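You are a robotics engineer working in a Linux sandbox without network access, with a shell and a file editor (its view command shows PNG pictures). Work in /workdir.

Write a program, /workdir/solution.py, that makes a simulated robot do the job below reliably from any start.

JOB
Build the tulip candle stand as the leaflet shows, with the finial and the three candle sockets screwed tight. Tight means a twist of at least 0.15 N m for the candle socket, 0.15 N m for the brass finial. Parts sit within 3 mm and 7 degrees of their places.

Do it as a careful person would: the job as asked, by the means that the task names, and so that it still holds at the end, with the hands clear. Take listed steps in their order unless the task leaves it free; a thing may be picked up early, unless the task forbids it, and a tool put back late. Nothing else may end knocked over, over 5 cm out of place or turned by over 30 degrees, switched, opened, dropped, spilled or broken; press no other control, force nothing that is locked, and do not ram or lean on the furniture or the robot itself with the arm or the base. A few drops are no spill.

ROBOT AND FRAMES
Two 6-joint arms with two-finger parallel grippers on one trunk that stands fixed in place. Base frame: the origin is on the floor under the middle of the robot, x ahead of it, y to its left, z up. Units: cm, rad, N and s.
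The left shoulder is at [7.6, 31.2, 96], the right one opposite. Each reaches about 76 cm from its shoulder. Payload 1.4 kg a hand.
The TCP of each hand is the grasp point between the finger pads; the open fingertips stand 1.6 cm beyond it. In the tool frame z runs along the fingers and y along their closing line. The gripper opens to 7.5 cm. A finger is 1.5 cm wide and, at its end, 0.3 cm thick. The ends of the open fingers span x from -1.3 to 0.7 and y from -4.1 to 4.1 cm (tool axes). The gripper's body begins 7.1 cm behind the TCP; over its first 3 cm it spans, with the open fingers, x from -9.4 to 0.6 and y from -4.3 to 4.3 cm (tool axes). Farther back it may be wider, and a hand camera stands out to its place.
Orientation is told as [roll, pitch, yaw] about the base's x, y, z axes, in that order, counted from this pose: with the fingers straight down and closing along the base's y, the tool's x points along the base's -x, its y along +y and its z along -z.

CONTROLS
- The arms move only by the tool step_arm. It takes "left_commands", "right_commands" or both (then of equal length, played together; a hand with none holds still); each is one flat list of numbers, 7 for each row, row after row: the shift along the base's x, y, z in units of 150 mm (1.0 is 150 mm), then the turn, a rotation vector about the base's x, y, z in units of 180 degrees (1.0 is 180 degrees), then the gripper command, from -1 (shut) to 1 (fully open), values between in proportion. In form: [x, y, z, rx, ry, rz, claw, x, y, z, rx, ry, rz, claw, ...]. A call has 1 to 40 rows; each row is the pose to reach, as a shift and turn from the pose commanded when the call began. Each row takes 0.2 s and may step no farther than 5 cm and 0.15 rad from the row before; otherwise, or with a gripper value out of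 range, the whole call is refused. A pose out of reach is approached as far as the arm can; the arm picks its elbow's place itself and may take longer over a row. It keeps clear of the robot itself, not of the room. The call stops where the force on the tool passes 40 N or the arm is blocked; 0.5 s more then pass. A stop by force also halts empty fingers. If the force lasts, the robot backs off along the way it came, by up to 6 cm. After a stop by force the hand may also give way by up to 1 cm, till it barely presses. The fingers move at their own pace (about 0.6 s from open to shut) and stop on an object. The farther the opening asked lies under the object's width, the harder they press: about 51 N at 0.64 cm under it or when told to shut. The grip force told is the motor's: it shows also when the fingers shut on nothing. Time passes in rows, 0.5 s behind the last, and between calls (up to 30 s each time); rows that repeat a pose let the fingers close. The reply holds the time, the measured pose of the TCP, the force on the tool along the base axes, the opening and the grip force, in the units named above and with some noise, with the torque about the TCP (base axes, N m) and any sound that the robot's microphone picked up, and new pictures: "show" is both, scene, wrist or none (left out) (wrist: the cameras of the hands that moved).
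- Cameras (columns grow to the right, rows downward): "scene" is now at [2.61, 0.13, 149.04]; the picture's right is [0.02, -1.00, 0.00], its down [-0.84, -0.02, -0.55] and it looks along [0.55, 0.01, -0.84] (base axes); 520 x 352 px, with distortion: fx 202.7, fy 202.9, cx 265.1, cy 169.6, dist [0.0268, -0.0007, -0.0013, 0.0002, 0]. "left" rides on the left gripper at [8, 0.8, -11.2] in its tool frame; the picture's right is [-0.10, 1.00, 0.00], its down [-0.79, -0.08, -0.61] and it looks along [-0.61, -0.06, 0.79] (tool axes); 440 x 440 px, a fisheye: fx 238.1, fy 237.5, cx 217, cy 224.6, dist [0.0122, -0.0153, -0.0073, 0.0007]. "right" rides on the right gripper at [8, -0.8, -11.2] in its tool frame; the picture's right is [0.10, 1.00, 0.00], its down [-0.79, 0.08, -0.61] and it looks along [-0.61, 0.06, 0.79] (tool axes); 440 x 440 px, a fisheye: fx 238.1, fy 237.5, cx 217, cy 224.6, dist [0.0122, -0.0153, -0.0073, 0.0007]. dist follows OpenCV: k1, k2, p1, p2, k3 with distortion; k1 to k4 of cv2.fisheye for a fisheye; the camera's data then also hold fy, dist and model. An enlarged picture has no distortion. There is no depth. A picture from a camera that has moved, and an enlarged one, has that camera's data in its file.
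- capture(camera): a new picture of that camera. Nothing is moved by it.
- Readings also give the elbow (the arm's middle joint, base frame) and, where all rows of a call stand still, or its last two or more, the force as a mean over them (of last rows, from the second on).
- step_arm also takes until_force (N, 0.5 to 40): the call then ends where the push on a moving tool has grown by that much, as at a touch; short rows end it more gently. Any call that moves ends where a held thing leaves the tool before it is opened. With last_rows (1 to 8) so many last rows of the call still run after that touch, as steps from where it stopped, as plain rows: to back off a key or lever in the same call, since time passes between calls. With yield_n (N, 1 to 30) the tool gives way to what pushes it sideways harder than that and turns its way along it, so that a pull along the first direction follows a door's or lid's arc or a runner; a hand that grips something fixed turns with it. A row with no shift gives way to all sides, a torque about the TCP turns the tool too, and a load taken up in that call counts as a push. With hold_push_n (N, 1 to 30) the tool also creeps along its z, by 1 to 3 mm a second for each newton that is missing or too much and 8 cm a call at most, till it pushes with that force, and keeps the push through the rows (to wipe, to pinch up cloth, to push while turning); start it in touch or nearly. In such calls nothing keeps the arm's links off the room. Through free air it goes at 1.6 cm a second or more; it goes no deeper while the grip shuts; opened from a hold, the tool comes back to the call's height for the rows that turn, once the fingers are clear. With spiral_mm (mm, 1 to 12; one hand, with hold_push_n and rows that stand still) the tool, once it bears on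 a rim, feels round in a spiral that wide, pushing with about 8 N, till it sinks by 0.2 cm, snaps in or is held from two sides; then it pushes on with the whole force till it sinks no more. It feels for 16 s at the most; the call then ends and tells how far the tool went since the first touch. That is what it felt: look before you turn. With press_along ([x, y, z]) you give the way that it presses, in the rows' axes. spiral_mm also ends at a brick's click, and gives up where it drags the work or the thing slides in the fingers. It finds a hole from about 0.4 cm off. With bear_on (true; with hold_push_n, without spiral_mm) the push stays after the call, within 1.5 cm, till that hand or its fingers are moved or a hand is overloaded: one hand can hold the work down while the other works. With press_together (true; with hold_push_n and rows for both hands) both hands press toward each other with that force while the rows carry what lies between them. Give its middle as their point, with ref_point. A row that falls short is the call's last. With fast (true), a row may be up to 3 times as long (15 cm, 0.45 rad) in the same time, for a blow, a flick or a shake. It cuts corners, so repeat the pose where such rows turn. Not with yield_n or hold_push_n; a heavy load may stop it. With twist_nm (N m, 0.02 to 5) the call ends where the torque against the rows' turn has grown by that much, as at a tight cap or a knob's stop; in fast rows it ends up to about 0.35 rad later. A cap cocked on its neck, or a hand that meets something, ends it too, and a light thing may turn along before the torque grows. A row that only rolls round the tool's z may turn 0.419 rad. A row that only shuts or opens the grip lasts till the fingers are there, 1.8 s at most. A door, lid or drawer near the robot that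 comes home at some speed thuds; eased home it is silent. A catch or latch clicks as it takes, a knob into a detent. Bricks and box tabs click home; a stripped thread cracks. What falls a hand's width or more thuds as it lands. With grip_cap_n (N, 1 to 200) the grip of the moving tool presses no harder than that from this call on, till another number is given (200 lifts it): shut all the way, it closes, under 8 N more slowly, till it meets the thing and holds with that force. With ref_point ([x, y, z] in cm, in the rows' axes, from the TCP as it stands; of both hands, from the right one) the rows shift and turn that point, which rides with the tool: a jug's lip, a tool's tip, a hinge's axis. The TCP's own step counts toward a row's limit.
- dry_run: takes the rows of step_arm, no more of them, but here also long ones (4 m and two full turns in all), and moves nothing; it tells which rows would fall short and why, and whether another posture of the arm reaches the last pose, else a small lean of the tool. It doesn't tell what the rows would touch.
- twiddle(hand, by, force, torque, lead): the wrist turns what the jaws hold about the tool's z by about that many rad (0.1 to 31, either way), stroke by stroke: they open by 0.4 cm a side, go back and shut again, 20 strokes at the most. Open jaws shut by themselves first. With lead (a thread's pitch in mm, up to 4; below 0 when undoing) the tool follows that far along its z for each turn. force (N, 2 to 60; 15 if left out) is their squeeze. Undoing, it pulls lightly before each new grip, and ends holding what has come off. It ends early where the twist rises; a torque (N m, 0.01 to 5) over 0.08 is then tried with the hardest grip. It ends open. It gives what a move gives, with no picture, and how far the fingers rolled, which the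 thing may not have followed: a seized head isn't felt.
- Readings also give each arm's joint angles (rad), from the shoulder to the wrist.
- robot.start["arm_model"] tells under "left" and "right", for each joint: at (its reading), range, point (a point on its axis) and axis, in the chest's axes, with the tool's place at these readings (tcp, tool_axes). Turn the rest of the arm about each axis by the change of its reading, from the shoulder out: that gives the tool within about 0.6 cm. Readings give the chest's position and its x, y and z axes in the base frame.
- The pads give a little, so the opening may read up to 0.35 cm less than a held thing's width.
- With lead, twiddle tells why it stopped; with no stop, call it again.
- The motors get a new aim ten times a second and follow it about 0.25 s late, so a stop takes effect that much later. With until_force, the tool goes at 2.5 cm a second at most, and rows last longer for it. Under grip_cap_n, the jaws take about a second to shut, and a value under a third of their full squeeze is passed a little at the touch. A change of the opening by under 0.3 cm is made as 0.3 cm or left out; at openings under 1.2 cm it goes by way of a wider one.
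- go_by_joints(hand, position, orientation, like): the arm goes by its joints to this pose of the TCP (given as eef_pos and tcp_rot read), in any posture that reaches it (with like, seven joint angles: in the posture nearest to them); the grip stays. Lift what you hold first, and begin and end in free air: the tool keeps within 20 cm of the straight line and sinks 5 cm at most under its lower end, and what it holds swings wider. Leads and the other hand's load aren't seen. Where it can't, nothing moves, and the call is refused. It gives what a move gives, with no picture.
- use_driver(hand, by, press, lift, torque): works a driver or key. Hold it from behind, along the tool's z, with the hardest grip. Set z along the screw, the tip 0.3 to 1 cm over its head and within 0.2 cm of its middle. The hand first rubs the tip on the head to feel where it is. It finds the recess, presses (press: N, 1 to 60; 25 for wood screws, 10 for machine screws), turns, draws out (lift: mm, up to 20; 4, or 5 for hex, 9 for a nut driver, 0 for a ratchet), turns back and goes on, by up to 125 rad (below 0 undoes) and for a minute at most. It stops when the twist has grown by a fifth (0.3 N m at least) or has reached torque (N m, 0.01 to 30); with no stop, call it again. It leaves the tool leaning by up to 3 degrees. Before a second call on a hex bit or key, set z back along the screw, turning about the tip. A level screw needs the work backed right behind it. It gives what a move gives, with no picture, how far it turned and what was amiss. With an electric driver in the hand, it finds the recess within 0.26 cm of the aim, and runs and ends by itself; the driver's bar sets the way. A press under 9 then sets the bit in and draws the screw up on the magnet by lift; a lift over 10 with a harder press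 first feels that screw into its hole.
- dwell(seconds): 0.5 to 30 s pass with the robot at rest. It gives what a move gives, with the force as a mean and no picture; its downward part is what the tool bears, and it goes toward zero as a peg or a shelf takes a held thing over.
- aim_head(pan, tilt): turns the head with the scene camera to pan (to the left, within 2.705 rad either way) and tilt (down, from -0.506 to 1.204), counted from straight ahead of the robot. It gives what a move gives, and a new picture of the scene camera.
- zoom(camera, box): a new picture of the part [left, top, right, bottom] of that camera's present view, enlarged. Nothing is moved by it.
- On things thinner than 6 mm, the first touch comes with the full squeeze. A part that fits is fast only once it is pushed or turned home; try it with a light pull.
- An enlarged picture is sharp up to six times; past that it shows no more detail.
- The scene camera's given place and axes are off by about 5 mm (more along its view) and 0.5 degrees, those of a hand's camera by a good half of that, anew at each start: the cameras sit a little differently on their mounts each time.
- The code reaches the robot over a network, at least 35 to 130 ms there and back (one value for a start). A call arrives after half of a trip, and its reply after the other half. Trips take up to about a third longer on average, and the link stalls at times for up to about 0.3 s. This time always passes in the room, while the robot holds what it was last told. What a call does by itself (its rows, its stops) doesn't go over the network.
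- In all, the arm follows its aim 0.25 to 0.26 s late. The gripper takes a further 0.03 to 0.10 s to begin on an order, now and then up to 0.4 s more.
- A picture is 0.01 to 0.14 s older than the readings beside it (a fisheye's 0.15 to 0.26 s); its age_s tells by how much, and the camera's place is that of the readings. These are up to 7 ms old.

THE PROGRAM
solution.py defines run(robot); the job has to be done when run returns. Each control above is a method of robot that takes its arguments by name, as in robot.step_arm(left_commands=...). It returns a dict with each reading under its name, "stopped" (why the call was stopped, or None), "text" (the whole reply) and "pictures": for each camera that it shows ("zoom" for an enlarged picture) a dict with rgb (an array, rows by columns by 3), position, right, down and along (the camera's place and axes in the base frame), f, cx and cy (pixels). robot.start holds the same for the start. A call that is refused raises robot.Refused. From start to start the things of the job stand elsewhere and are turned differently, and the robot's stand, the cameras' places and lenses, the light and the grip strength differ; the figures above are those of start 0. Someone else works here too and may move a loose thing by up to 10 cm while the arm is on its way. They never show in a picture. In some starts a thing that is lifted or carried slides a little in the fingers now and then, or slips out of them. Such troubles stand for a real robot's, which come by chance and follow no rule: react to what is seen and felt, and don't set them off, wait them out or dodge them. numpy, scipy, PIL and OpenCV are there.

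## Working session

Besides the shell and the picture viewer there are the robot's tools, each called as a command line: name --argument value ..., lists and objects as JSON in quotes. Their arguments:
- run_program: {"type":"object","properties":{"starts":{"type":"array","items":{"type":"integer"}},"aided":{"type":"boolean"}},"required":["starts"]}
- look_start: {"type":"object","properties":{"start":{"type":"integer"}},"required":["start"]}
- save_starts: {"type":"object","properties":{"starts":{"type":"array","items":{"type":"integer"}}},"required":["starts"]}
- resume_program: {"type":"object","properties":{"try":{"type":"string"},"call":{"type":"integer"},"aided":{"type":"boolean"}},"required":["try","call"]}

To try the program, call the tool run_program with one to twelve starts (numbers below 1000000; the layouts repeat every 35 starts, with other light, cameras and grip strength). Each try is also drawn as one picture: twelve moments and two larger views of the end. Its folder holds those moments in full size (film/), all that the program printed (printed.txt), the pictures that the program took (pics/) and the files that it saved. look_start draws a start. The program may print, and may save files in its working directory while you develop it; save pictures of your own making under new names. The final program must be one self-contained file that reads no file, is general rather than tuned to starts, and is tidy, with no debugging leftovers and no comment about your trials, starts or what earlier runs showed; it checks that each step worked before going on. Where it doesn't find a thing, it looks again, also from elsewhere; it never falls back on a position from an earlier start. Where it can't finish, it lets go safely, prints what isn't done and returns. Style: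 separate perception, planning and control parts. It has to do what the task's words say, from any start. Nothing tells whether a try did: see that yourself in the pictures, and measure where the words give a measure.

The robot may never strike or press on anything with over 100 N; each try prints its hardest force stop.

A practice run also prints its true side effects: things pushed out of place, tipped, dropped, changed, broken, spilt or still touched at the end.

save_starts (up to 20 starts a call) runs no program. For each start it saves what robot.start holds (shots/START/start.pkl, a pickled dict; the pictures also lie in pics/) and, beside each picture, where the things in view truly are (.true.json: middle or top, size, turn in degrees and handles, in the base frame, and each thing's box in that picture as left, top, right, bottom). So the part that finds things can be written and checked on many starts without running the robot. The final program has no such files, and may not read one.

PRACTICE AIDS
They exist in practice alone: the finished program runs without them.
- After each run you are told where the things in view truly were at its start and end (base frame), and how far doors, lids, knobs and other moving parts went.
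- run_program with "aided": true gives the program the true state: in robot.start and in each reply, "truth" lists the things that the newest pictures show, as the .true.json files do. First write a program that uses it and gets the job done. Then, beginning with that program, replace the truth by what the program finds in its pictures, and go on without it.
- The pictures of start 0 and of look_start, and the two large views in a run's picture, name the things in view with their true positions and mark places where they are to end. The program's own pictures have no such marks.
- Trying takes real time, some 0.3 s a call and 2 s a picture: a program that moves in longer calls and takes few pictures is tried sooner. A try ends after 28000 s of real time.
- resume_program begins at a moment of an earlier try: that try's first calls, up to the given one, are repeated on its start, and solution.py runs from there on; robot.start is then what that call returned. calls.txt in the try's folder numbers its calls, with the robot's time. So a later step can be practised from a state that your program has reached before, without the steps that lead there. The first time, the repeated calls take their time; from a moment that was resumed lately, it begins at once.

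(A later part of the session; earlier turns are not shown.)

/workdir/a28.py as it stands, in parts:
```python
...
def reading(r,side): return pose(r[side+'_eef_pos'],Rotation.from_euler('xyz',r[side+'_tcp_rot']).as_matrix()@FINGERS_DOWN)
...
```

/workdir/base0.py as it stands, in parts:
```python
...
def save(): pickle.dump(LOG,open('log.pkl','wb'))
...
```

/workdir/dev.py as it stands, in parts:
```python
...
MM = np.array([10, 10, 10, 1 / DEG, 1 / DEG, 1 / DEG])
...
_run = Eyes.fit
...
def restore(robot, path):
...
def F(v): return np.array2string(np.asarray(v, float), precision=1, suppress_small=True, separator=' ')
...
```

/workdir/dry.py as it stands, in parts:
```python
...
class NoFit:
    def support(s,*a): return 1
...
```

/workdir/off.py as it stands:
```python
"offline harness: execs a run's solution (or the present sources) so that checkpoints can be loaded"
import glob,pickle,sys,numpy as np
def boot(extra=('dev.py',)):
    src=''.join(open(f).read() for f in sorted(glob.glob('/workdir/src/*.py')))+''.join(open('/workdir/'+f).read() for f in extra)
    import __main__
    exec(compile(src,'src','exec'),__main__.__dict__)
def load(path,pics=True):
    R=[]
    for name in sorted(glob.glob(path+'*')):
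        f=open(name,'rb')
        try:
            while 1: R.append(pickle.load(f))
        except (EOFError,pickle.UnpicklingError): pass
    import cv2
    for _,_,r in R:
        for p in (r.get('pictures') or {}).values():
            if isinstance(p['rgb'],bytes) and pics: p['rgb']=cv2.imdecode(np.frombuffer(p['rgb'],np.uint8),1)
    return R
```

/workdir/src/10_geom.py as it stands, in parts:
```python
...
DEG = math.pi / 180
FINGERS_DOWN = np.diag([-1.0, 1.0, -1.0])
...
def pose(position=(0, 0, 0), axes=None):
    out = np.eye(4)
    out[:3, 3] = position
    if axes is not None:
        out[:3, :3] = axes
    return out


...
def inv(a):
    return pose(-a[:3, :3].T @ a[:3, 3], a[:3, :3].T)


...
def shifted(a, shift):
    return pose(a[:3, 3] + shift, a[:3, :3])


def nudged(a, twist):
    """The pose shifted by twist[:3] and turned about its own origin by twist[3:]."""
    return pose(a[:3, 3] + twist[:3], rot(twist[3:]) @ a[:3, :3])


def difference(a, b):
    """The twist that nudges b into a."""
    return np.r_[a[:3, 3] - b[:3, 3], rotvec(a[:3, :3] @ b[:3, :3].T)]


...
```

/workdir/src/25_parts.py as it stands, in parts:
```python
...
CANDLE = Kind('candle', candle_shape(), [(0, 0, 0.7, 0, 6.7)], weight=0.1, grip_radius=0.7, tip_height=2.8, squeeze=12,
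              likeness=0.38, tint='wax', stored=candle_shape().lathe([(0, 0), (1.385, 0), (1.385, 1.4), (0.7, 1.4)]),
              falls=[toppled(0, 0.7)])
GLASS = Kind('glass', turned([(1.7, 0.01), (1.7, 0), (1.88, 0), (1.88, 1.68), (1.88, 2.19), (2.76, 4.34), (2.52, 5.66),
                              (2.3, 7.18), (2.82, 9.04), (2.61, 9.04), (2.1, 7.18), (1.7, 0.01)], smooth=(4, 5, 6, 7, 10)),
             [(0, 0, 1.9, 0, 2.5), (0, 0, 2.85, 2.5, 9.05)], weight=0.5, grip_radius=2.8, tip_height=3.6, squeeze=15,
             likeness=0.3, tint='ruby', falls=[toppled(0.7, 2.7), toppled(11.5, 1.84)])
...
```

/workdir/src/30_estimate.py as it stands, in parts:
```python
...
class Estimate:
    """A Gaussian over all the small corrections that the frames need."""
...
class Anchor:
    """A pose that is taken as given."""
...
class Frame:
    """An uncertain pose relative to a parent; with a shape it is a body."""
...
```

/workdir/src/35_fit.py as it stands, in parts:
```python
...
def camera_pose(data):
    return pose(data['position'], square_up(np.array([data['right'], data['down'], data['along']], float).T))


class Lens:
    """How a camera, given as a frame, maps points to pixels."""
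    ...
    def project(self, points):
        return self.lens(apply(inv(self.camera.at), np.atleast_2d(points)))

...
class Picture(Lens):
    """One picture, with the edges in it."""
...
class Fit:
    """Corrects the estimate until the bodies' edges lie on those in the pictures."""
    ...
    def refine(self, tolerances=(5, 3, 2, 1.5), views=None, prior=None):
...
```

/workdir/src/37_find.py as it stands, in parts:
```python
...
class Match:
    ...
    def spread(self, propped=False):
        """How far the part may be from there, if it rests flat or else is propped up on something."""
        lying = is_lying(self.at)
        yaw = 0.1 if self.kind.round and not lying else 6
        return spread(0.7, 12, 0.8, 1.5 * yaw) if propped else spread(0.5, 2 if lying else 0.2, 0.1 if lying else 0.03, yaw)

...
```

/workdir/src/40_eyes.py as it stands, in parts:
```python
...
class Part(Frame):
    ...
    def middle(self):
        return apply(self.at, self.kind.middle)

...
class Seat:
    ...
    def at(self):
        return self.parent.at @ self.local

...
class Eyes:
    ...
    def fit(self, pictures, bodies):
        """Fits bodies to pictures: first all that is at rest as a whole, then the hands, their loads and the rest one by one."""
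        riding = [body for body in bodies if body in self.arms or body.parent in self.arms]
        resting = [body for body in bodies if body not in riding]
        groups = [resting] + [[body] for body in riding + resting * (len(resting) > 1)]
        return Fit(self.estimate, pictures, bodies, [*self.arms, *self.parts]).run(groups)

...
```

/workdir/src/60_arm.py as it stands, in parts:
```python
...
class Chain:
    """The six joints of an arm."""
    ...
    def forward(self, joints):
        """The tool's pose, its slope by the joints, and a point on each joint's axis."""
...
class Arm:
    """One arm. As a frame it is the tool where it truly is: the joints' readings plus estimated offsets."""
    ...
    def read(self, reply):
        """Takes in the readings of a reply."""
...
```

View /workdir/v/rp/f057.jpg

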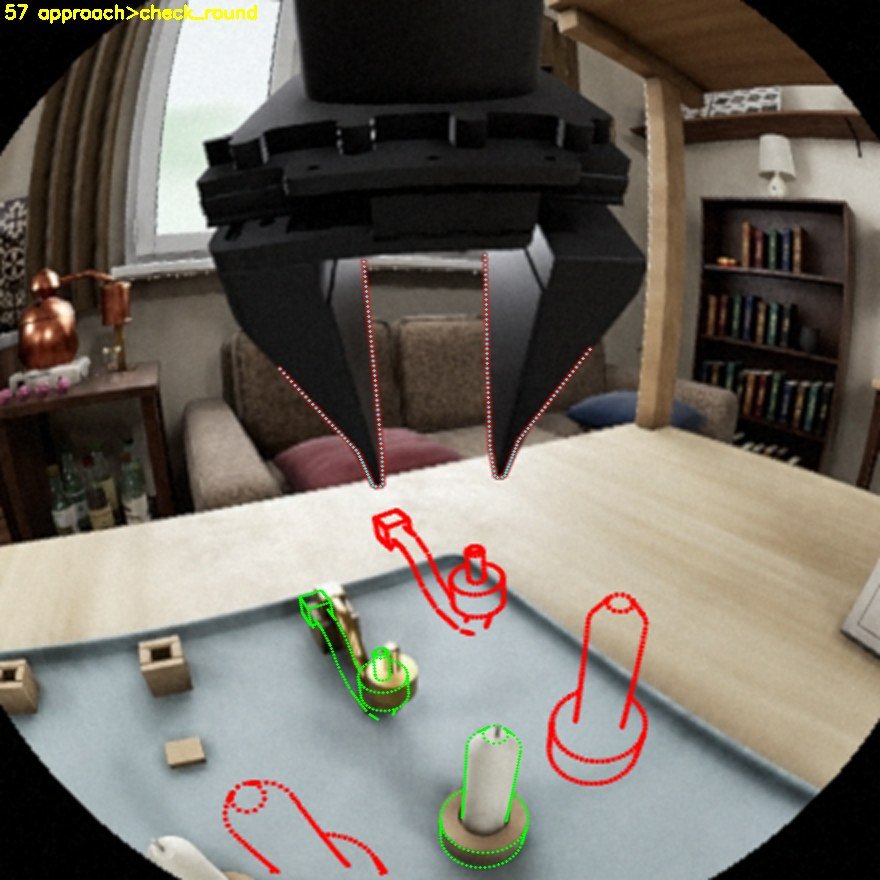

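```bash
cd /workdir && cat a10.py; python a10.py 024_start113 158 185 left | cut -c1-200; python - <<'E'
import off
off.boot(('dev.py',))
R=off.load('/workdir/runs/024_start113/rec.pkl',False)
for k in range(160,172):
    print(k,R[k][0],R[k][2].get('clock'),R[k][2].get('left_joint angles'),R[k][2].get('left_elbow'))
print(R[166][2]['text'])
E
```

```text
import sys,off,numpy as np
off.boot(('dev.py',))
run=sys.argv[1]; a,b=int(sys.argv[2]),int(sys.argv[3]); side=sys.argv[4]
R=off.load('runs/%s/rec.pkl'%run,False)
for i in range(a,b):
    n,kw,r=R[i]
    rows=len(kw.get(side+'_commands',[]))//7
    print(i,n,rows,[k for k in kw if not k.endswith('commands')],'pos',r.get(side+'_eef_pos'),'rot',np.round(np.array(r.get(side+'_tcp_rot',[0,0,0]))/DEG),'F',r.get(side+'_force'),'T',r.get(side+'_wrist_torque'),'j',np.round(r.get(side+'_joint angles',[0]),2),r.get('stopped') or '')
158 step_arm 4 [] pos [38.26, -4.28, 87.88] rot [  2. -27. -53.] F [-1.5, -0.4, 3.0] T [0.19, -0.16, 0.07] j [ 0.82  0.56  0.    1.54  0.57  1.55 -0.1 ] 
159 step_arm 2 [] pos [38.27, -4.18, 87.59] rot [  2. -27. -53.] F [-0.5, 0.3, 1.3] T [0.04, 0.01, 0.01] j [ 0.82  0.56  0.    1.54  0.57  1.55 -0.1 ] 
160 step_arm 9 [] pos [38.44, -4.04, 91.24] rot [  1. -27. -53.] F [-0.6, 0.7, -1.3] T [-0.02, 0.01, 0.0] j [ 0.81  0.52  0.    1.45  0.7   1.55 -0.1 ] 
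161 zoom 0 ['camera', 'box'] pos None rot [0. 0. 0.] F None T None j [0] 
162 zoom 0 ['camera', 'box'] pos None rot [0. 0. 0.] F None T None j [0] 
163 step_arm 0 [] pos [38.48, -4.06, 91.32] rot [  2. -27. -53.] F [0.1, -0.2, -1.3] T [-0.03, -0.04, 0.05] j [ 0.81  0.52  0.    1.45  0.7   1.55 -0.1 ] 
164 step_arm 26 [] pos [20.4, 41.57, 98.56] rot [  1. -22.  15.] F [1.5, -0.1, 1.5] T [0.04, 0.0, 0.0] j [-0.71 -0.52  0.    2.19  1.12  1.43 -0.41] 
165 zoom 0 ['camera', 'box'] pos None rot [0. 0. 0.] F None T None j [0] 
166 zoom 0 ['camera', 'box'] pos None rot [0. 0. 0.] F None T None j [0] 
167 zoom 0 ['camera', 'box'] pos None rot [0. 0. 0.] F None T None j [0] 
168 step_arm 30 [] pos [60.16, 31.27, 83.59] rot [  8. -33.  54.] F [3.2, -1.3, 0.7] T [0.0, 0.02, 0.01] j [0.08 1.22 0.   0.51 1.23 2.13 1.02] 
169 capture 0 ['camera'] pos None rot [0. 0. 0.] F None T None j [0] 
170 step_arm 10 [] pos [58.88, 31.73, 80.66] rot [  8. -33.  57.] F [-0.4, -1.1, 4.8] T [-0.06, -0.04, -0.03] j [0.08 1.13 0.   0.81 1.04 2.14 1.07] 
171 zoom 0 ['camera', 'box'] pos None rot [0. 0. 0.] F None T None j [0] 
172 step_arm 4 [] pos [58.92, 31.73, 80.66] rot [  8. -33.  58.] F [-3.5, -0.7, 4.1] T [-0.06, -0.09, -0.04] j [0.08 1.13 0.   0.79 1.05 2.14 1.07] 
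173 step_arm 18 [] pos [57.88, 29.64, 87.71] rot [ 11. -37.  55.] F [0.9, -0.1, -1.5] T [-0.04, 0.01, -0.03] j [0.14 1.09 0.   0.62 1.31 2.22 1.13] 
174 step_arm 22 [] pos [18.59, 40.6, 96.36] rot [ -1. -17.  20.] F [0.4, 0.3, 0.3] T [0.01, -0.01, 0.03] j [-0.73 -0.51  0.    2.26  1.14  1.45 -0.37] 
175 zoom 0 ['camera', 'box'] pos None rot [0. 0. 0.] F None T None j [0] 
176 zoom 0 ['camera', 'box'] pos None rot [0. 0. 0.] F None T None j [0] 
177 zoom 0 ['camera', 'box'] pos None rot [0. 0. 0.] F None T None j [0] 
178 zoom 0 ['camera', 'box'] pos None rot [0. 0. 0.] F None T None j [0] 
179 zoom 0 ['camera', 'box'] pos None rot [0. 0. 0.] F None T None j [0] 
180 zoom 0 ['camera', 'box'] pos None rot [0. 0. 0.] F None T None j [0] 
181 step_arm 25 [] pos [57.9, 31.19, 80.34] rot [ 12. -41.  63.] F [-1.3, 0.5, 1.1] T [0.0, 0.04, -0.05] j [0.13 1.23 0.   0.67 1.23 2.31 1.29] 
182 capture 0 ['camera'] pos None rot [0. 0. 0.] F None T None j [0] 
183 step_arm 6 [] pos [59.64, 30.9, 80.28] rot [ 12. -45.  61.] F [-0.3, 0.0, 1.3] T [-0.06, 0.07, 0.03] j [0.15 1.3  0.   0.56 1.22 2.38 1.27] 
184 zoom 0 ['camera', 'box'] pos None rot [0. 0. 0.] F None T None j [0] 
160 step_arm 292.1 [0.81, 0.524, 0.0, 1.454, 0.695, 1.546, -0.101] [16.49, 18.99, 118.89]
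161 zoom None None None
162 zoom None None None
163 step_arm 298.6 [0.81, 0.524, 0.0, 1.452, 0.696, 1.546, -0.101] [16.49, 18.99, 118.89]
164 step_arm 304.5 [-0.709, -0.524, 0.0, 2.189, 1.119, 1.431, -0.412] [-2.49, 22.71, 118.91]
165 zoom None None None
166 zoom None None None
167 zoom None None None
168 step_arm 315.1 [0.082, 1.222, 0.0, 0.508, 1.232, 2.131, 1.021] [32.71, 27.79, 104.99]
169 capture None None None
170 step_arm 318.1 [0.075, 1.127, 0.0, 0.808, 1.042, 2.138, 1.068] [31.78, 28.11, 107.3]
171 zoom None None None
3.62 times; it has an f, cx and cy of its own
```

```bash
cd /workdir && cat off.py && cat > a31.py <<'E'
"a31.py RUN CK...: estimates of parts against truth"
import sys,off,numpy as np
off.boot(('dev.py',))
run=sys.argv[1]
R=off.load('/workdir/runs/%s/rec.pkl'%run,False)
T=[]
for r in R[:12]:
    for t in r[2].get('truth',[]):
        if not any(u['name']==t['name'] and np.linalg.norm(np.array(u['centre'])-t['centre'])<1 for u in T): T.append(t)
class Fake:
    start=R[0][2]; Refused=Exception
for ck in sys.argv[2:]:
    job=restore(Fake(),'/workdir/runs/%s/ck_%s.pkl'%(run,ck))
    print(ck,'level',job.eyes.level,'cam',F(job.eyes.estimate.mean[job.eyes.camera.block]*MM))
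    for a in job.arms: print('  ',a.side,F(a.offsets*1000),F(np.sqrt(np.diag(job.eyes.estimate.cov)[a.block])*1000),'cam',F(job.eyes.estimate.mean[a.camera.block]*MM))
    for p in job.eyes.loose:
        ts=[t for t in T if p.kind.name.split()[-1] in t['name']]
        t=min(ts,key=lambda t:np.linalg.norm(np.array(t['centre'][:2])-p.middle[:2]),default=None)
        if p.middle[1]>0: print('   ',p.kind,F(p.middle),'yaw %d'%(p.yaw/DEG),t and (t['centre'],t.get('yaw')))
E
python a31.py 024_start113 branch1 branch2 branch3
```

```text
"offline harness: execs a run's solution (or the present sources) so that checkpoints can be loaded"
import glob,pickle,sys,numpy as np
def boot(extra=('dev.py',)):
    src=''.join(open(f).read() for f in sorted(glob.glob('/workdir/src/*.py')))+''.join(open('/workdir/'+f).read() for f in extra)
    import __main__
    exec(compile(src,'src','exec'),__main__.__dict__)
def load(path,pics=True):
    R=[]
    for name in sorted(glob.glob(path+'*')):
        f=open(name,'rb')
        try:
            while 1: R.append(pickle.load(f))
        except (EOFError,pickle.UnpicklingError): pass
    import cv2
    for _,_,r in R:
        for p in (r.get('pictures') or {}).values():
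            if isinstance(p['rgb'],bytes) and pics: p['rgb']=cv2.imdecode(np.frombuffer(p['rgb'],np.uint8),1)
    return R
branch1 level 73.73324232392568 cam [-5.2 -7.4  1.5  0.4  0.9  1.3]
   left [ 12.    1.2  -1.3 -55.  -13.2  54.5] [12.5 13.2 16.9 16.2 13.4 14.4] cam [ 0.7 -1.2  3.4  0.2 -0.  -0.3]
   right [-11.6  22.5 -16.5  11.9  44.7 -10.8] [ 8.4 10.6 13.2 10.8  8.3 12.8] cam [ 0.8 -1.3  0.4 -0.1  0.1 -0.3]
    branch [62.4 33.7 76.7] yaw -91 ([60.5, 34.7, 77.0], -90.0)
    branch [45.1 34.  76.7] yaw -91 ([43.3, 34.7, 77.0], -90.0)
    branch [53.7 33.9 76.7] yaw -90 ([51.9, 34.7, 77.0], -90.0)
    locking disc [56.4 18.  74.9] yaw 0 ([54.9, 19.2, 75.1], -90.0)
    finial [47.8 18.2 76.5] yaw 0 None
    candle [44.8 24.8 77.7] yaw 0 ([43.3, 25.7, 77.7], -90.0)
    candle [62.1 24.4 77.7] yaw 0 ([60.5, 25.7, 77.7], -90.0)
    candle [53.5 24.6 77.7] yaw 0 ([51.9, 25.7, 77.7], -90.0)
branch2 level 73.79718868891617 cam [-6.9 -8.6  1.8  0.4  1.1  1.5]
   left [ 12.7   8.4  -9.9 -55.2 -24.   46.3] [ 5.4  8.4 11.3  6.2  5.4  7.1] cam [ 0.3 -1.3  4.2  0.2  0.1 -0.3]
   right [-15.4  18.8 -22.5  15.4  41.3 -12.2] [ 5.9 10.1 13.8 11.   4.4  9.9] cam [ 0.8 -1.3  0.4 -0.1  0.1 -0.3]
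    branch [62.6 33.5 76.8] yaw -91 ([60.5, 34.7, 77.0], -90.0)
    branch [53.9 33.7 76.8] yaw -91 ([51.9, 34.7, 77.0], -90.0)
    locking disc [56.5 17.9 75. ] yaw 0 ([54.9, 19.2, 75.1], -90.0)
    finial [48.  18.1 76.5] yaw 0 None
    candle [45.  24.8 77.7] yaw 0 ([43.3, 25.7, 77.7], -90.0)
    candle [62.3 24.3 77.7] yaw 0 ([60.5, 25.7, 77.7], -90.0)
    candle [53.7 24.5 77.7] yaw 0 ([51.9, 25.7, 77.7], -90.0)
branch3 level 73.85830776142053 cam [-7.  -9.2  1.5  0.4  1.1  1.5]
   left [  9.8   9.3 -11.  -49.8 -16.8  44.3] [5.1 7.3 8.3 4.9 3.8 6.3] cam [ 0.3 -1.4  4.2  0.2  0.1 -0.4]
   right [-12.4  19.4 -28.3   8.6  38.2  -5.3] [ 5.9  9.8 15.1 10.1  3.9  9.1] cam [ 0.7 -1.3  0.3 -0.1  0.2 -0.3]
    branch [62.6 33.5 76.9] yaw -91 ([60.5, 34.7, 77.0], -90.0)
    locking disc [56.5 17.9 75. ] yaw 0 ([54.9, 19.2, 75.1], -90.0)
    finial [48.  18.1 76.6] yaw 0 None
    candle [45.  24.8 77.8] yaw 0 ([43.3, 25.7, 77.7], -90.0)
    candle [62.3 24.3 77.8] yaw 0 ([60.5, 25.7, 77.7], -90.0)
    candle [53.7 24.5 77.8] yaw 0 ([51.9, 25.7, 77.7], -90.0)
```

```bash
cd /workdir && cat > a32.py <<'E'
"a32.py RUNS: gauge error of the estimate at some checkpoints"
import sys,off,numpy as np,os
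off.boot(('dev.py',))
for run in sys.argv[1:]:
    f=open(run+'/rec.pkl','rb'); R=[pickle.load(f) for _ in range(12)]
    T=[]
    for r in R[:12]:
        for t in r[2].get('truth',[]):
            if not any(u['name']==t['name'] and np.linalg.norm(np.array(u['centre'])-t['centre'])<1 for u in T): T.append(t)
    class Fake:
        start=R[0][2]; Refused=Exception
    for ck in ('branch1','disc1','candle1'):
        if not os.path.exists('%s/ck_%s.pkl'%(run,ck)): continue
        job=restore(Fake(),'%s/ck_%s.pkl'%(run,ck))
        errs={}
        for p in job.eyes.loose:
            if p.kind not in (CANDLE,GLASS): continue
            ts=[t for t in T if p.kind.name.split()[-1] in t['name']]
            t=min(ts,key=lambda t:np.linalg.norm(np.array(t['centre'][:2])-p.middle[:2]),default=None)
            if t: errs.setdefault(p.kind.name,[]).append(p.middle[:2]-t['centre'][:2])
        print(run[-3:],ck[:4],'lev %.1f'%job.eyes.level,'cam',F(job.eyes.estimate.mean[job.eyes.camera.block]*MM),*[F(np.median(v,axis=0)) for v in errs.values()],*[np.round(a.offsets*1000).astype(int) for a in job.arms])
E
python a32.py runs/024_start*; head -40 runs/024_start113/log.txt | cut -c1-200
```

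```text
107 bran lev 73.7 cam [-7.9  9.  -6.7 -0.2  0.7  0. ] [-1.2 -0.2] [-0.9  0.2] [ 23  15   5  48  71 -28] [-11  20   0  58  -7  56]
107 disc lev 74.1 cam [ -8.3   7.8 -10.2  -0.2   0.8   0.2] [-1.4 -0.4] [-1.   0.1] [ 29  13  -5  52  80 -25] [-13  11   2  63   0  48]
107 cand lev 74.3 cam [ -9.8   9.2 -11.9  -0.1   0.8   0.1] [-1.5 -0.2] [-1.1  0.2] [ 30  12  13  54  75 -29] [-20  -1   3  67 -16  22]
108 bran lev 73.5 cam [ 0.2 -4.2 -8.  -0.3 -0.3 -1.5] [1.5 0.7] [-0.4  1.1] [-31  33 -11  45 -14  34] [ -1  17   1 -56 -40  68]
108 disc lev 74.2 cam [ -2.4  -4.5 -16.6  -0.4  -0.4  -1.8] [1.1 1.2] [-1.3  1.5] [-50  17 -18  76  -3  23] [ 24 -11  17 -38 -44  82]
108 cand lev 74.3 cam [ -4.7  -3.9 -14.6  -0.3  -0.6  -2.1] [1.4 1.7] [-1.3  1.9] [-54  -4  13  56 -10  18] [ 14 -22  18 -54 -42   9]
111 bran lev 73.8 cam [ 0.1 -6.1  2.1  0.1  0.1  0.2] [ 0.2 -0.4] [ 0.5 -0.1] [  4  -3   4 -12  23  22] [ -7  19 -10   7  17  -1]
111 disc lev 74.0 cam [-0.9 -7.2  0.1  0.   0.2  0.4] [ 0.1 -0.5] [ 0.6 -0.2] [ 14   2 -10 -10  33  28] [-11  25 -15  13  13   0]
111 cand lev 74.0 cam [-1.  -7.3  1.   0.1  0.2  0.4] [ 0.1 -0.5] [ 0.7 -0.2] [ 24  -1   6 -22  34  29] [-20  10  -4   4   4  -8]
112 bran lev 73.8 cam [-7.1  3.3 -1.4  0.3  0.9  0.9] [-0.4 -1. ] [ 0.6 -0.4] [ 14   0   4 -25  -1 -32] [-11  28  -2  28  19 -28]
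112 disc lev 73.9 cam [-8.   2.6 -2.3  0.2  1.1  1.2] [-0.7 -1.2] [ 0.7 -0.6] [ 22   6  -6 -24   0 -35] [-23  11  -3  27  10 -24]
113 bran lev 73.7 cam [-5.2 -7.4  1.5  0.4  0.9  1.3] [ 0.2 -1.5] [ 1.6 -1.1] [ 12   1  -1 -55 -13  55] [-12  22 -16  12  45 -11]
114 bran lev 73.6 cam [-2.5  1.8 -7.  -0.   0.7  0.5] [ 0.7 -0.6] [0.7 0.1] [ -8   7  -2  -7 -16  13] [ -6  18  -6 -12  10 -19]
114 disc lev 73.8 cam [-2.8  1.1 -9.  -0.1  0.8  0.6] [ 0.4 -0.7] [ 0.5 -0.1] [ -9  13 -15   0  -9   4] [-10  16  -1  -9   3 -26]
114 cand lev 73.9 cam [-1.4  1.3 -9.2 -0.   0.6  0.4] [ 0.7 -0.7] [ 0.4 -0. ] [-15   7   3  -9 -21  -9] [-22  17 -18   0  -7 -27]
115 bran lev 73.9 cam [ -6.2  12.9 -10.6  -0.4   0.1   0.1] [-0.9 -0.4] [-1.3  0. ] [-16   8   5  64 -24  28] [-11  26  -3  50 -14 -13]
115 disc lev 74.1 cam [ -4.2  13.3 -14.   -0.5  -0.   -0.1] [-1.1 -0.5] [-1.7 -0.1] [-14   7  -2  77 -15  15] [-11  21   2  59 -12 -13]
115 cand lev 74.3 cam [ -6.6  14.9 -14.6  -0.4   0.    0. ] [-1.3 -0.2] [-1.7  0.1] [ 3 -6 37 57 -8 28] [-19   2  10  57 -23 -18]
117 bran lev 73.7 cam [-0.8 -4.4 11.7  0.7  0.  -0.2] [ 1.  -0.1] [0.1 0.3] [-23  13  -2   7 -38   7] [ -1   4   1 -36   0  -7]
117 disc lev 73.9 cam [-1.1 -3.6  9.5  0.6 -0.1 -0.3] [0.9 0. ] [-0.2  0.5] [-31  12  -3  14 -32  -1] [  7   3   0 -25  -6  -6]
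117 cand lev 73.9 cam [-3.1 -3.2  9.9  0.8 -0.1 -0.6] [1.2 0.2] [-0.2  0.7] [-29   2  32  -5 -34  -2] [ -4  -6   8 -42 -16 -10]
118 bran lev 73.8 cam [ -2.7  -0.9 -11.3   0.1   0.2  -0.6] [0.3 0.3] [-0.3  0.7] [-3  6  2 18 39 41] [ -2   9   1  -3 -16  -6]
118 disc lev 74.2 cam [ -5.   -3.4 -15.   -0.1   0.3  -0.6] [0.  0.3] [-0.4  0.6] [  4   7 -15  27  50  42] [ -3  11 -10   8 -25  -5]
118 cand lev 74.1 cam [ -4.   -3.1 -13.4   0.    0.2  -0.7] [0.2 0.4] [-0.4  0.7] [  4 -10  14  10  49  30] [ -6  15 -20   8 -26  -6]
120 bran lev 73.8 cam [-5.6  2.2  3.9  0.1  0.   0.7] [-0.4 -0.6] [ 0.3 -0.3] [11  1  3 -2 13  3] [ -8  22  -1  34   8 -16]
120 disc lev 73.9 cam [-6.2  1.   2.9 -0.   0.2  0.9] [-0.6 -0.8] [ 0.4 -0.5] [16  6 -8  0 18 -4] [-26  31 -13  47   3 -21]
120 cand lev 73.9 cam [-5.9  2.   1.6  0.   0.3  1.1] [-0.8 -1. ] [ 0.4 -0.7] [27 10  0 -1 15 -1] [-31   5  11  36   4 -38]
121 bran lev 73.6 cam [-0.1 -3.1 -3.1  0.1 -0.7 -1.5] [1.9 0.5] [-0.2  0.9] [-21  23  -7  36   2   9] [ 30   1   3 -75  11 -90]
121 disc lev 73.8 cam [-4.1 -3.3 -5.7 -0.  -0.8 -1.8] [1.8 1.2] [-0.7  1.5] [-35  22 -13  42  10   7] [ 44   3  -5 -66   1 -88]
121 cand lev 73.7 cam [-3.7 -1.1 -2.8  0.2 -0.9 -2.1] [2.1 1.3] [-0.8  1.5] [-40  14  13  34   5 -15] [ 43   6  -1 -81  -1 -98]
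122 bran lev 73.7 cam [-1.2 -0.7 -3.2  0.5  0.1  0. ] [ 0.4 -0.2] [-0.1  0.3] [-17  16   3  22 -33 -10] [ -3  15   4  -7  -5 -78]
122 disc lev 73.9 cam [-1.1 -1.5 -5.6  0.4  0.  -0.1] [ 0.3 -0.1] [-0.3  0.3] [-24  21 -12  35 -29 -14] [ -1  17   4  -4 -10 -84]
122 cand lev 74.1 cam [-0.6 -1.  -6.5  0.4 -0.1 -0.3] [ 0.4 -0. ] [-0.5  0.4] [-39  10   7  31 -48 -29] [ -6   4   4  -8 -18 -65]
first call 0
STEP look_round clock 0 
  #1 survey: foot 0.56/570,0.55/559,0.61/585 d9.8; glass 0.00/0,0.00/0,0.71/451 d10.1; glass 0.00/0,0.00/0,0.72/452 d12.4; glass 0.00/0,0.00/0,0.72/448 d9.8; branch 0.89/12,0.58/263,0.00/0 d13.7; bran
    survey lost [] foot [52.  -0.1 73.9]
STEP calibrate clock 4 
  #2 calibrate>calibrate: left 0.85/170 d3.5; branch 0.48/266 d11.2; branch 0.54/260 d13.8; branch 0.52/263 d9.8; disc 0.82/189 d23.1
  #3 calibrate>calibrate: left 0.67/170 d0.0; foot 0.46/593 d7.7
  #4 calibrate>calibrate: left 0.62/121 d0.1; foot 0.62/539 d1.0
  #5 calibrate>calibrate: left 0.61/133 d0.1; foot 0.65/548 d3.6
STEP calibrate clock 34 
  #6 calibrate>calibrate: right 0.84/168 d1.3; glass 0.55/403 d15.6; glass 0.59/258 d14.7; glass 0.68/391 d16.7; pan 0.68/374 d15.2
  #7 calibrate>calibrate: right 0.71/168 d0.1; foot 0.48/582 d5.7
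  #8 calibrate>calibrate: right 0.56/122 d0.1; foot 0.63/532 d0.9
  #9 calibrate>calibrate: right 0.53/137 d0.1; foot 0.56/528 d2.1
STEP place_foot clock 51 
    choose_tow right [('[52.7 -1. ]', -94), ('[48.5  1.3]', -143), ('[44.5 -1.7]', -143), ('[44.5 -1.7]', -143)]
  #10 tow>approach: right 0.58/157 d0.0; foot 0.63/553 d1.5
  #11 tow>approach: right 0.55/168 d0.1; foot 0.60/448 d0.9
    clasp w 0.97 sq 200
  #12 tow: right 0.56/140 d0.0; foot 0.59/563 d3.4
== checkpoint branch1 at call 36
STEP branch1 clock 81 [46.7 -1.7 84.2]
    choose_fetch left at [45.1 37.4 74.3] tilt 40 az -80
  #13 approach>check_round: left 0.62/170 d0.1; branch 0.53/213 d7.6; branch 0.51/261 d5.7; branch 0.51/272 d6.6; finial 0.54/172 d7.2; candle 0.51/164 d6.3; candle 0.52/175 d7.0
  #14 pick>approach: left 0.66/149 d0.1; branch 0.62/252 d0.9; branch 0.67/196 d0.6; candle 0.58/117 d0.8
  #15 pick>approach: left 0.69/170 d0.1; branch 0.58/248 d0.5; branch 0.58/132 d0.6; candle 0.65/111 d0.5
    clasp w 1.70 sq 200
  #16 pick: left 0.66/152 d0.1; branch 0.61/269 d0.5; branch 0.66/202 d0.9; candle 0.53/88 d0.7
  #17 pick retry: left 0.66/152 d0.1; branch 0.61/269 d0.5; branch 0.66/202 d0.9; candle 0.53/88 d0.7
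  #18 line_up: left 0.80/153,0.84/51 d0.1; branch 0.50/266,0.69/207 d0.3; foot 0.57/407,0.58/462 d12.2
    inspect miss [-6.3  2.2 59.   0.7  2.1 -1.4] sd [0.2 0.2 0.2]
  #19 line_up retry: left 0.80/153,0.84/51 d0.1; branch 0.50/266,0.69/207 d0.3; foot 0.57/407,0.58/462 d12.2
  #20 line_up>poise: left 0.60/34,0.75/17 d0.0; branch 0.56/208,0.60/187 d0.2; foot 0.64/321,0.54/432 d0.2
    inspect miss [ 1.2  0.8 24.   0.  -0.5 -0.2] sd [0.1 0.1 0.1]
  #21 line_up>poise retry: left 0.60/34,0.75/17 d0.0; branch 0.56/208,0.60/187 d0.2; foot 0.64/321,0.54/432 d0.2
    align [ 0.2 -0.2 21.7 -0.4 -0.2 -0. ]
    move [ 1.  -0.6 18.5]
    move [-1.4 -1.2 19.7]
    move [-0.1 -0.6 16.2]
  #22 feed: left 0.64/54,0.51/24 d0.1; branch 0.58/204,0.68/169 d1.1; foot 0.67/320,0.57/439 d0.5
```

```bash
cd /workdir && cat > a33.py <<'E'
import sys,off,numpy as np,os
off.boot(('dev.py',))
run='runs/024_start113'
R=off.load(run+'/rec.pkl',False)
class Fake:
    start=R[0][2]; Refused=Exception
job=restore(Fake(),run+'/ck_branch3.pkl'); eyes=job.eyes; arm=job.arms[0]
os.chdir('v/rp')
def pic(k):
    p=list(R[k][2]['pictures'].values())[0]; return dict(p,rgb=cv2.imdecode(np.frombuffer(p['rgb'],np.uint8),1))
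for k in range(163,169):
    for a in job.arms: a.read(R[k][2])
d=pic(169); print({k:v for k,v in d.items() if k!='rgb'})
print('coarse',R[168][2]['left_joint angles'],'ik',arm.joints.round(3).tolist())
print('reading',F(arm.reading[:3,3]),'fk',F(arm.chain.forward(arm.joints)[0][:3,3]),'fk coarse',F(arm.chain.forward(np.array(R[168][2]['left_joint angles'])[Chain.USED])[0][:3,3]),'est',F(arm.at[:3,3]))
print('cam read',F(camera_pose(d)[:3,3]),'est',F(arm.camera.at[:3,3]),F(difference(arm.camera.at,camera_pose(d))*MM))
parts=[p for p in eyes.loose if p.middle[1]>20 and p.middle[0]>50]
est=Estimate(); 
for start in ([0,0,0],[3,0,0],[4,1,0],[3,2,-1],[2,0,2]):
    est=Estimate(); cam=Frame(Anchor(est,shifted(arm.camera.at,np.array(start,float))),np.eye(4),spread(2,4))
    bodies=[Frame(Anchor(est,p.at),np.eye(4),spread(0.05,0.1),p.shape) for p in parts]
    P=Picture(d,cam); fit=Fit(est,[P],bodies,bodies).run([bodies]); fit.refine((8,5,3,2,1.5))
    print(start,'%.2f'%fit.support(bodies),F(difference(cam.at,arm.camera.at)*MM),F(difference(cam.at,camera_pose(d))*MM))
E
python a33.py
```

```text
{'position': array([53.39, 20.28, 88.78]), 'right': array([-0.8 ,  0.58,  0.17]), 'down': array([0.33, 0.18, 0.93]), 'along': array([ 0.51,  0.8 , -0.33]), 'f': 238.1, 'cx': 217.0, 'cy': 224.6, 'fy': 237.5, 'dist': array([ 0.01, -0.02, -0.01,  0.  ]), 'model': 'fisheye', 'age_s': 0.232}
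coarse [0.082, 1.222, 0.0, 0.508, 1.232, 2.131, 1.021] ik [0.081, 1.221, 0.508, 1.234, 2.131, 1.021]
reading [60.2 31.3 83.6] fk [60.2 31.3 83.6] fk coarse [60.2 31.2 83.6] est [61.6 30.4 83.5]
cam read [53.4 20.3 88.8] est [55.  19.5 88. ] [16.5 -8.  -8.2 -1.9 -4.   1.7]
[0, 0, 0] 0.32 [ 9.5  0.2 27.8 -0.8 -7.  -8.4] [ 26.   -7.8  19.6  -3.2 -10.9  -6.8]
[3, 0, 0] 0.38 [15.6 -6.1 27.3 -0.2 -6.7 -3.3] [ 32.1 -14.   19.1  -2.4 -10.7  -1.7]
[4, 1, 0] 0.33 [15.9  2.5 26.9 -2.5 -5.8 -5.9] [32.4 -5.5 18.7 -4.8 -9.6 -4.2]
[3, 2, -1] 0.22 [40.1 20.3 13.4 -7.5  1.4 -5.9] [56.6 12.3  5.2 -9.6 -2.4 -3.9]
[2, 0, 2] 0.38 [15.5 -6.1 27.4 -0.2 -6.8 -3.3] [ 32.  -14.   19.1  -2.4 -10.7  -1.7]
```

```bash
cd /workdir && cat > a34.py <<'E'
exec(open('a33.py').read().split('parts=[')[0])
from scipy.optimize import least_squares
print([ (t['name'],t['centre']) for t in R[0][2]['truth'] if t['centre'][1]>0])
print('holders',[F(h) for h in eyes.holders])
pts=np.array([(60.5,25.7,80.8),(60.5,25.7,76.0),(60.5,31.4,79.4),(60.5,38,77.66),(51.9,38,76.4),(43.3,38,76.4),(51.9,25.7,80.8)])
px=np.array([(497,737),(484,815),(395,645),(332,592),(163,648),(10,672),(160,843)],float)
px=(879-px+0.5)/2-0.5
def res(x):
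    L=Lens(d,Anchor(None,nudged(camera_pose(d),x))); return (L.project(pts)-px).ravel()
s=least_squares(res,np.zeros(6)); print(F(s.x*MM),F(s.fun))
E
python a34.py | tail -4
```

```text
cam read [53.4 20.3 88.8] est [55.  19.5 88. ] [16.5 -8.  -8.2 -1.9 -4.   1.7]
[('candle stand foot', [52.0, 0.2, 81.9]), ('short candle', [43.3, 25.7, 77.7]), ('brass branch', [60.5, 34.7, 77.0]), ('brass branch', [51.9, 34.7, 77.0]), ('short candle', [51.9, 25.7, 77.7]), ('short candle', [60.5, 25.7, 77.7]), ('brass branch', [43.3, 34.7, 77.0]), ('locking disc', [54.9, 19.2, 75.1])]
holders ['[45.2 37.3 74.4]', '[54.  37.  74.5]']
[ 19.5  -1.9  22.2  -3.5 -10.5   4.1] [ 0.1  0.9  0.4 -0.2  0.1 -1.1 -0.7  1.5  0.  -1.3  0.2  0.6 -0.  -0.3]
```

```bash
cd /workdir && python mont.py v/m.png 2 1 runs/024_start113/f058.jpg runs/024_start113/f061.jpg runs/024_start113/f062.jpg runs/024_start113/f037.jpg && cat mont.py | head -20
```

```text
import sys
from PIL import Image
# usage: mont.py out cols scale [-r] files...   (-r: turn by 180)
out=sys.argv[1]; cols=int(sys.argv[2]); sc=float(sys.argv[3]); fs=sys.argv[4:]
rot=fs[0]=='-r'
if rot: fs=fs[1:]
ims=[Image.open(f).convert('RGB') for f in fs]
if rot: ims=[i.rotate(180) for i in ims]
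ims=[i.resize((int(i.width*sc),int(i.height*sc)),Image.LANCZOS) for i in ims]
w=max(i.width for i in ims); h=max(i.height for i in ims)
rows=(len(ims)+cols-1)//cols
M=Image.new('RGB',(w*cols,h*rows))
for k,i in enumerate(ims): M.paste(i,((k%cols)*w,(k//cols)*h))
M.save(out)
```

View /workdir/v/m.png

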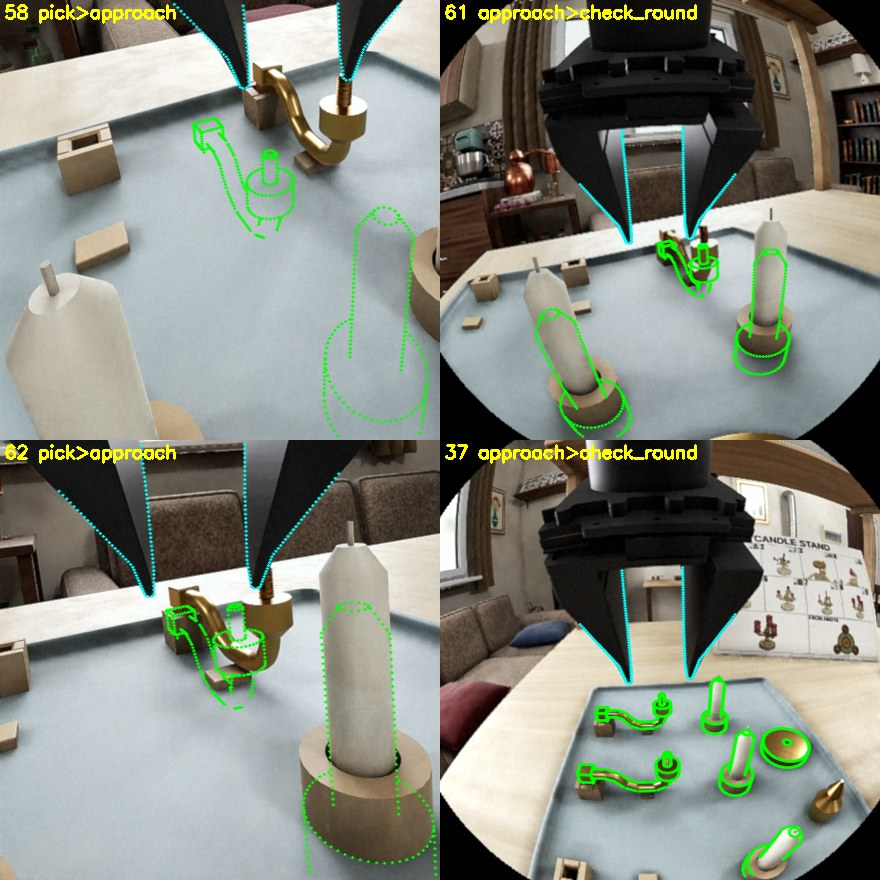

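```bash
cd /workdir && cat > h_send.py <<'E'
_send=Arm.send
def send(s,aims,*a,**k):
    print('   send',s.side,len(aims),'from',s.aim.round(2))
    for x in aims[-9:]: print('      ',np.round(x,3).tolist(),F(s.chain.forward(x)[0][:3,3]))
    o=_send(s,aims,*a,**k); print('    got',np.round(s.joints,3).tolist(), 'cam', np.round((s.reading@s.camera.nominal)[:3,3],2).tolist()); return o
Arm.send=send
E
timeout 550 python replay.py 024_start113 branch3 4 h_send.py 2>&1 | cut -c1-160 | tail -16; python - <<'E'
import off
R=off.load('/workdir/runs/024_start113/rec.pkl',False)
print(R[168][2]['text']); print(R[169][2]['text']); print(R[169][2].keys()); print(R[169][2]['pictures']['left']['position'])
E
```

```text
       [0.078, 1.185, 0.563, 1.18, 2.13, 1.013] [60.6 31.4 84.1]
       [0.078, 1.185, 0.563, 1.18, 2.13, 1.013] [60.6 31.4 84.1]
    got [0.081, 1.221, 0.508, 1.234, 2.131, 1.021] cam [53.45, 20.28, 88.61]
  #57 approach>check_round: left 0.63/170 d0.0; branch 0.29/245 d56.7; candle 0.48/180 d50.7
   send left 10 from [0.07 1.24 0.49 1.24 2.12 1.01]
       [0.066, 1.196, 0.567, 1.195, 2.132, 1.031] [60.1 32.1 83.4]
       [0.065, 1.186, 0.61, 1.174, 2.134, 1.038] [59.8 32.2 82.8]
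       [0.065, 1.18, 0.652, 1.154, 2.135, 1.047] [59.4 32.2 82. ]
       [0.064, 1.177, 0.689, 1.135, 2.136, 1.056] [59.  32.3 81.2]
       [0.063, 1.176, 0.72, 1.12, 2.138, 1.064] [58.6 32.4 80.4]
       [0.062, 1.21, 0.743, 1.109, 2.139, 1.071] [57.7 32.5 78.2]
       [0.062, 1.212, 0.757, 1.102, 2.139, 1.076] [57.5 32.5 77.7]
       [0.062, 1.212, 0.762, 1.1, 2.139, 1.078] [57.4 32.5 77.6]
       [0.062, 1.212, 0.762, 1.1, 2.139, 1.078] [57.4 32.5 77.6]
    got [0.075, 1.126, 0.811, 1.042, 2.138, 1.069] cam [52.65, 20.43, 85.62]
done 5.463649034500122
clock: 315.1
left_eef_pos: [60.16, 31.27, 83.59]
left_tcp_rot: [0.145, -0.569, 0.949]
left_force: [3.2, -1.3, 0.7]
left_wrist_torque: [0.0, 0.02, 0.01]
left_grip_width: 3.4
left_finger_force: 0.1
left_joint angles: [0.082, 1.222, 0.0, 0.508, 1.232, 2.131, 1.021]
left_elbow: [32.71, 27.79, 104.99]
right_eef_pos: [22.2, -41.17, 98.49]
right_tcp_rot: [0.04, -0.453, -0.302]
right_force: [0.1, -0.3, 0.1]
right_wrist_torque: [0.04, -0.02, 0.03]
right_grip_width: 7.47
right_finger_force: 0.0
right_joint angles: [-0.7, -0.522, 0.0, 2.203, 1.052, 1.361, -0.365]
right_elbow: [-2.49, -22.8, 118.9]
left joints allow a turn about the tool's z of: [0.175, -1.047]
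chest position: [0.03, -0.01, 95.99]
chest axes: [[1.0, 0.0, 0.0], [0.0, 1.0, 0.0], [0.0, 0.0, 1.0]]
head pan, tilt: [0.002, 1.002]
taken
dict_keys(['stopped', 'text', 'taken', 'truth', 'pictures'])
[53.39 20.28 88.78]
```

```bash
cd /workdir && sed -i 's/aims\[-9:\]/aims[-16:]/' h_send.py && timeout 550 python replay.py 024_start113 branch3 4 h_send.py 2>&1 | cut -c1-160 | tail -32 | head -20; python - <<'E'
import off,glob,numpy as np,pickle
# how often does the camera place of a picture differ from that of the readings before it
off.boot(('dev.py',))
for run in sorted(glob.glob('/workdir/runs/024_start*')):
    R=off.load(run+'/rec.pkl',False); st=R[0][2]; nom={}; last={}
    P=lambda r,s: pose(r[s+'_eef_pos'],Rotation.from_euler('xyz',r[s+'_tcp_rot']).as_matrix()@FINGERS_DOWN)
    for s in ('left','right'): nom[s]=inv(P(st,s))@camera_pose(st['pictures'][s])
    out=[]; ds=[]
    for k,(n,kw,r) in enumerate(R):
        if 'left_eef_pos' in r: last=r
        elif kw.get('camera') in nom:
            s=kw['camera']; p=list(r['pictures'].values())[0]
            d=np.linalg.norm((P(last,s)@nom[s])[:3,3]-p['position']); ds.append(d)
            if d>0.1: out.append('%d:%s %.2f e%.2f'%(k,s[0],d,last[s+'_joint angles'][3]))
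    print(run[-3:],len(ds),'med %.3f'%np.median(ds),out[:10],len(out))
E
```

```text
   send left 30 from [-0.72 -0.52  2.19  1.13  1.42 -0.42]
       [-0.249, 0.185, 1.596, 1.07, 1.837, 0.415] [39.4 41.2 98.7]
       [-0.189, 0.299, 1.513, 1.049, 1.89, 0.522] [42.7 40.2 97.2]
       [-0.13, 0.409, 1.433, 1.029, 1.94, 0.625] [45.9 38.8 95.5]
       [-0.076, 0.511, 1.359, 1.011, 1.987, 0.722] [48.6 37.3 93.7]
       [-0.026, 0.604, 1.291, 0.994, 2.03, 0.809] [51.  35.7 91.9]
       [0.017, 0.686, 1.232, 0.979, 2.068, 0.886] [52.9 34.1 90.1]
       [0.053, 0.753, 1.183, 0.967, 2.099, 0.949] [54.4 32.7 88.6]
       [0.08, 0.804, 1.145, 0.957, 2.123, 0.997] [55.5 31.6 87.4]
       [0.097, 0.837, 1.122, 0.952, 2.137, 1.028] [56.1 30.9 86.6]
       [0.103, 0.848, 1.114, 0.95, 2.143, 1.038] [56.3 30.6 86.4]
       [0.087, 0.875, 1.074, 0.983, 2.143, 1.023] [56.2 31.5 86.1]
       [0.084, 0.943, 0.97, 1.017, 2.131, 1.02] [57.5 31.3 85.5]
       [0.081, 1.036, 0.821, 1.072, 2.13, 1.017] [58.9 31.3 84.9]
       [0.079, 1.132, 0.656, 1.14, 2.13, 1.014] [60.1 31.4 84.3]
       [0.078, 1.185, 0.563, 1.18, 2.13, 1.013] [60.6 31.4 84.1]
       [0.078, 1.185, 0.563, 1.18, 2.13, 1.013] [60.6 31.4 84.1]
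    got [0.081, 1.221, 0.508, 1.234, 2.131, 1.021] cam [53.45, 20.28, 88.61]
  #57 approach>check_round: left 0.63/170 d0.0; branch 0.29/245 d56.7; candle 0.48/180 d50.7
   send left 10 from [0.07 1.24 0.49 1.24 2.12 1.01]
107 253 med 0.098 ['10:l 0.11 e1.18', '11:l 0.11 e1.18', '13:l 0.21 e1.21', '41:l 0.26 e1.90', '43:l 0.22 e1.99', '45:l 0.23 e2.04', '48:l 0.25 e2.01', '51:l 0.13 e0.85', '56:l 0.12 e0.82', '62:l 0.14 e0.89'] 124
108 255 med 0.102 ['13:l 0.12 e1.59', '21:r 0.12 e0.94', '25:r 0.14 e1.37', '27:r 0.14 e1.45', '43:l 0.15 e2.01', '45:l 0.16 e2.13', '47:l 0.18 e2.17', '50:l 0.16 e2.14', '60:r 0.12 e1.99', '68:r 0.11 e1.99'] 132
111 257 med 0.124 ['10:l 0.10 e1.67', '11:l 0.10 e1.67', '13:l 0.10 e1.64', '16:r 0.12 e1.57', '18:r 0.13 e0.69', '19:r 0.13 e0.69', '21:r 0.21 e0.81', '25:r 0.23 e0.85', '27:r 0.23 e0.96', '41:r 0.20 e0.88'] 161
112 117 med 0.096 ['13:l 0.19 e1.65', '21:r 0.10 e1.88', '27:r 0.11 e2.18', '43:l 0.17 e2.37', '45:l 0.15 e2.49', '48:l 0.12 e2.52', '52:l 0.13 e2.48', '56:l 0.10 e1.38', '66:l 0.12 e1.47', '69:l 0.12 e1.49'] 55
113 137 med 0.067 ['13:l 0.20 e1.24', '25:r 0.11 e1.06', '27:r 0.12 e1.17', '42:l 0.23 e1.66', '44:l 0.20 e1.75', '47:l 0.21 e1.78', '55:l 0.20 e1.74', '58:l 0.12 e0.92', '76:r 0.12 e1.93', '84:r 0.13 e1.92'] 36
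114 257 med 0.082 ['13:l 0.17 e1.66', '21:r 0.14 e1.21', '28:r 0.15 e1.31', '44:l 0.16 e1.97', '46:l 0.21 e2.07', '48:l 0.17 e2.10', '51:l 0.16 e2.07', '56:r 0.15 e1.72', '61:r 0.16 e1.72', '70:r 0.17 e1.72'] 109
115 257 med 0.098 ['13:l 0.12 e1.46', '21:r 0.14 e0.78', '25:r 0.19 e0.81', '28:r 0.13 e0.93', '45:r 0.13 e1.28', '48:r 0.11 e1.34', '64:l 0.14 e1.77', '66:l 0.14 e1.87', '69:l 0.11 e1.92', '72:l 0.12 e1.89'] 120
117 254 med 0.105 ['10:l 0.10 e1.51', '11:l 0.10 e1.51', '13:l 0.22 e1.53', '25:r 0.11 e1.29', '27:r 0.10 e1.39', '43:l 0.26 e1.92', '45:l 0.24 e2.03', '47:l 0.22 e2.06', '51:l 0.22 e2.04', '55:l 0.14 e0.72'] 137
118 258 med 0.087 ['13:l 0.12 e1.64', '21:r 0.13 e0.71', '25:r 0.11 e0.97', '27:r 0.12 e1.07', '41:l 0.12 e1.60', '43:l 0.15 e1.69', '45:l 0.14 e1.74', '48:l 0.12 e1.70', '53:r 0.12 e1.24', '57:r 0.13 e1.24'] 93
120 257 med 0.104 ['13:l 0.15 e1.35', '18:r 0.10 e1.15', '19:r 0.10 e1.15', '21:r 0.11 e1.18', '27:r 0.14 e1.01', '45:l 0.16 e2.04', '47:l 0.16 e2.14', '49:l 0.18 e2.18', '52:l 0.23 e2.15', '57:r 0.15 e1.60'] 138
121 271 med 0.122 ['13:l 0.19 e1.32', '21:r 0.15 e1.21', '25:r 0.19 e1.07', '27:r 0.17 e1.18', '36:r 0.12 e2.22', '42:l 0.16 e2.04', '44:l 0.18 e2.13', '46:l 0.18 e2.19', '51:l 0.18 e2.15', '55:l 0.10 e0.81'] 168
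122 270 med 0.138 ['8:l 0.11 e2.06', '10:l 0.11 e1.68', '11:l 0.11 e1.68', '13:l 0.22 e1.70', '16:r 0.10 e1.98', '18:r 0.14 e1.78', '19:r 0.13 e1.78', '21:r 0.18 e1.79', '25:r 0.15 e1.90', '27:r 0.16 e1.97'] 222
```

```bash
cd /workdir && cat > a35.py <<'E'
exec(open('a33.py').read().split('for k in range(163')[0])
parts=[p for p in eyes.loose if p.middle[1]>20 and p.middle[0]>50]
for k in range(163,200):
    for a in job.arms: a.read(R[k][2])
    if R[k][1].get('camera')=='left':
        d=pic(k); before=eyes.estimate.save(); at=arm.camera.at
        fit=_run(eyes,[Picture(d,arm.camera)],[arm,*parts])
        print(k,'age',d['age_s'],arm.joints.round(2),['%.2f'%fit.support([p]) for p in parts],F(difference(arm.camera.at,at)*MM))
        eyes.estimate.restore(before)
E
python a35.py | tail -8
```

```text
169 age 0.232 [0.08 1.22 0.51 1.23 2.13 1.02] ['0.29', '0.48', '0.00'] [14.3 -6.3 27.1  0.  -6.8 -3.4]
171 age 0.225 [0.07 1.13 0.81 1.04 2.14 1.07] ['0.39', '0.84', '0.60'] [ 4.5 -1.7  5.6 -1.4 -1.4  0.5]
182 age 0.244 [0.13 1.23 0.66 1.23 2.31 1.3 ] ['0.48', '0.57', '0.50'] [ 3.9 -2.6  3.3 -0.9 -1.4 -0.1]
184 age 0.227 [0.15 1.29 0.56 1.22 2.38 1.27] ['0.21', '0.76', '0.00'] [ 3.  -1.7  3.  -1.1 -0.8 -0.1]
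193 age 0.241 [-0.08  0.85  0.77  1.36  1.59 -0.02] ['0.27', '0.44', '0.50'] [ 0.   1.1  2.9 -1.1 -0.8  0.8]
194 age 0.239 [-0.08  0.85  0.77  1.36  1.59 -0.02] ['0.46', '0.02', '0.00'] [-3.3  0.9  6.4  1.2  0.3 -2.7]
197 age 0.242 [ 0.05  0.46  1.38  1.11  1.6  -0.04] ['0.32', '0.38', '0.44'] [ 4.   2.6 -2.4 -1.8 -0.7  0.7]
```

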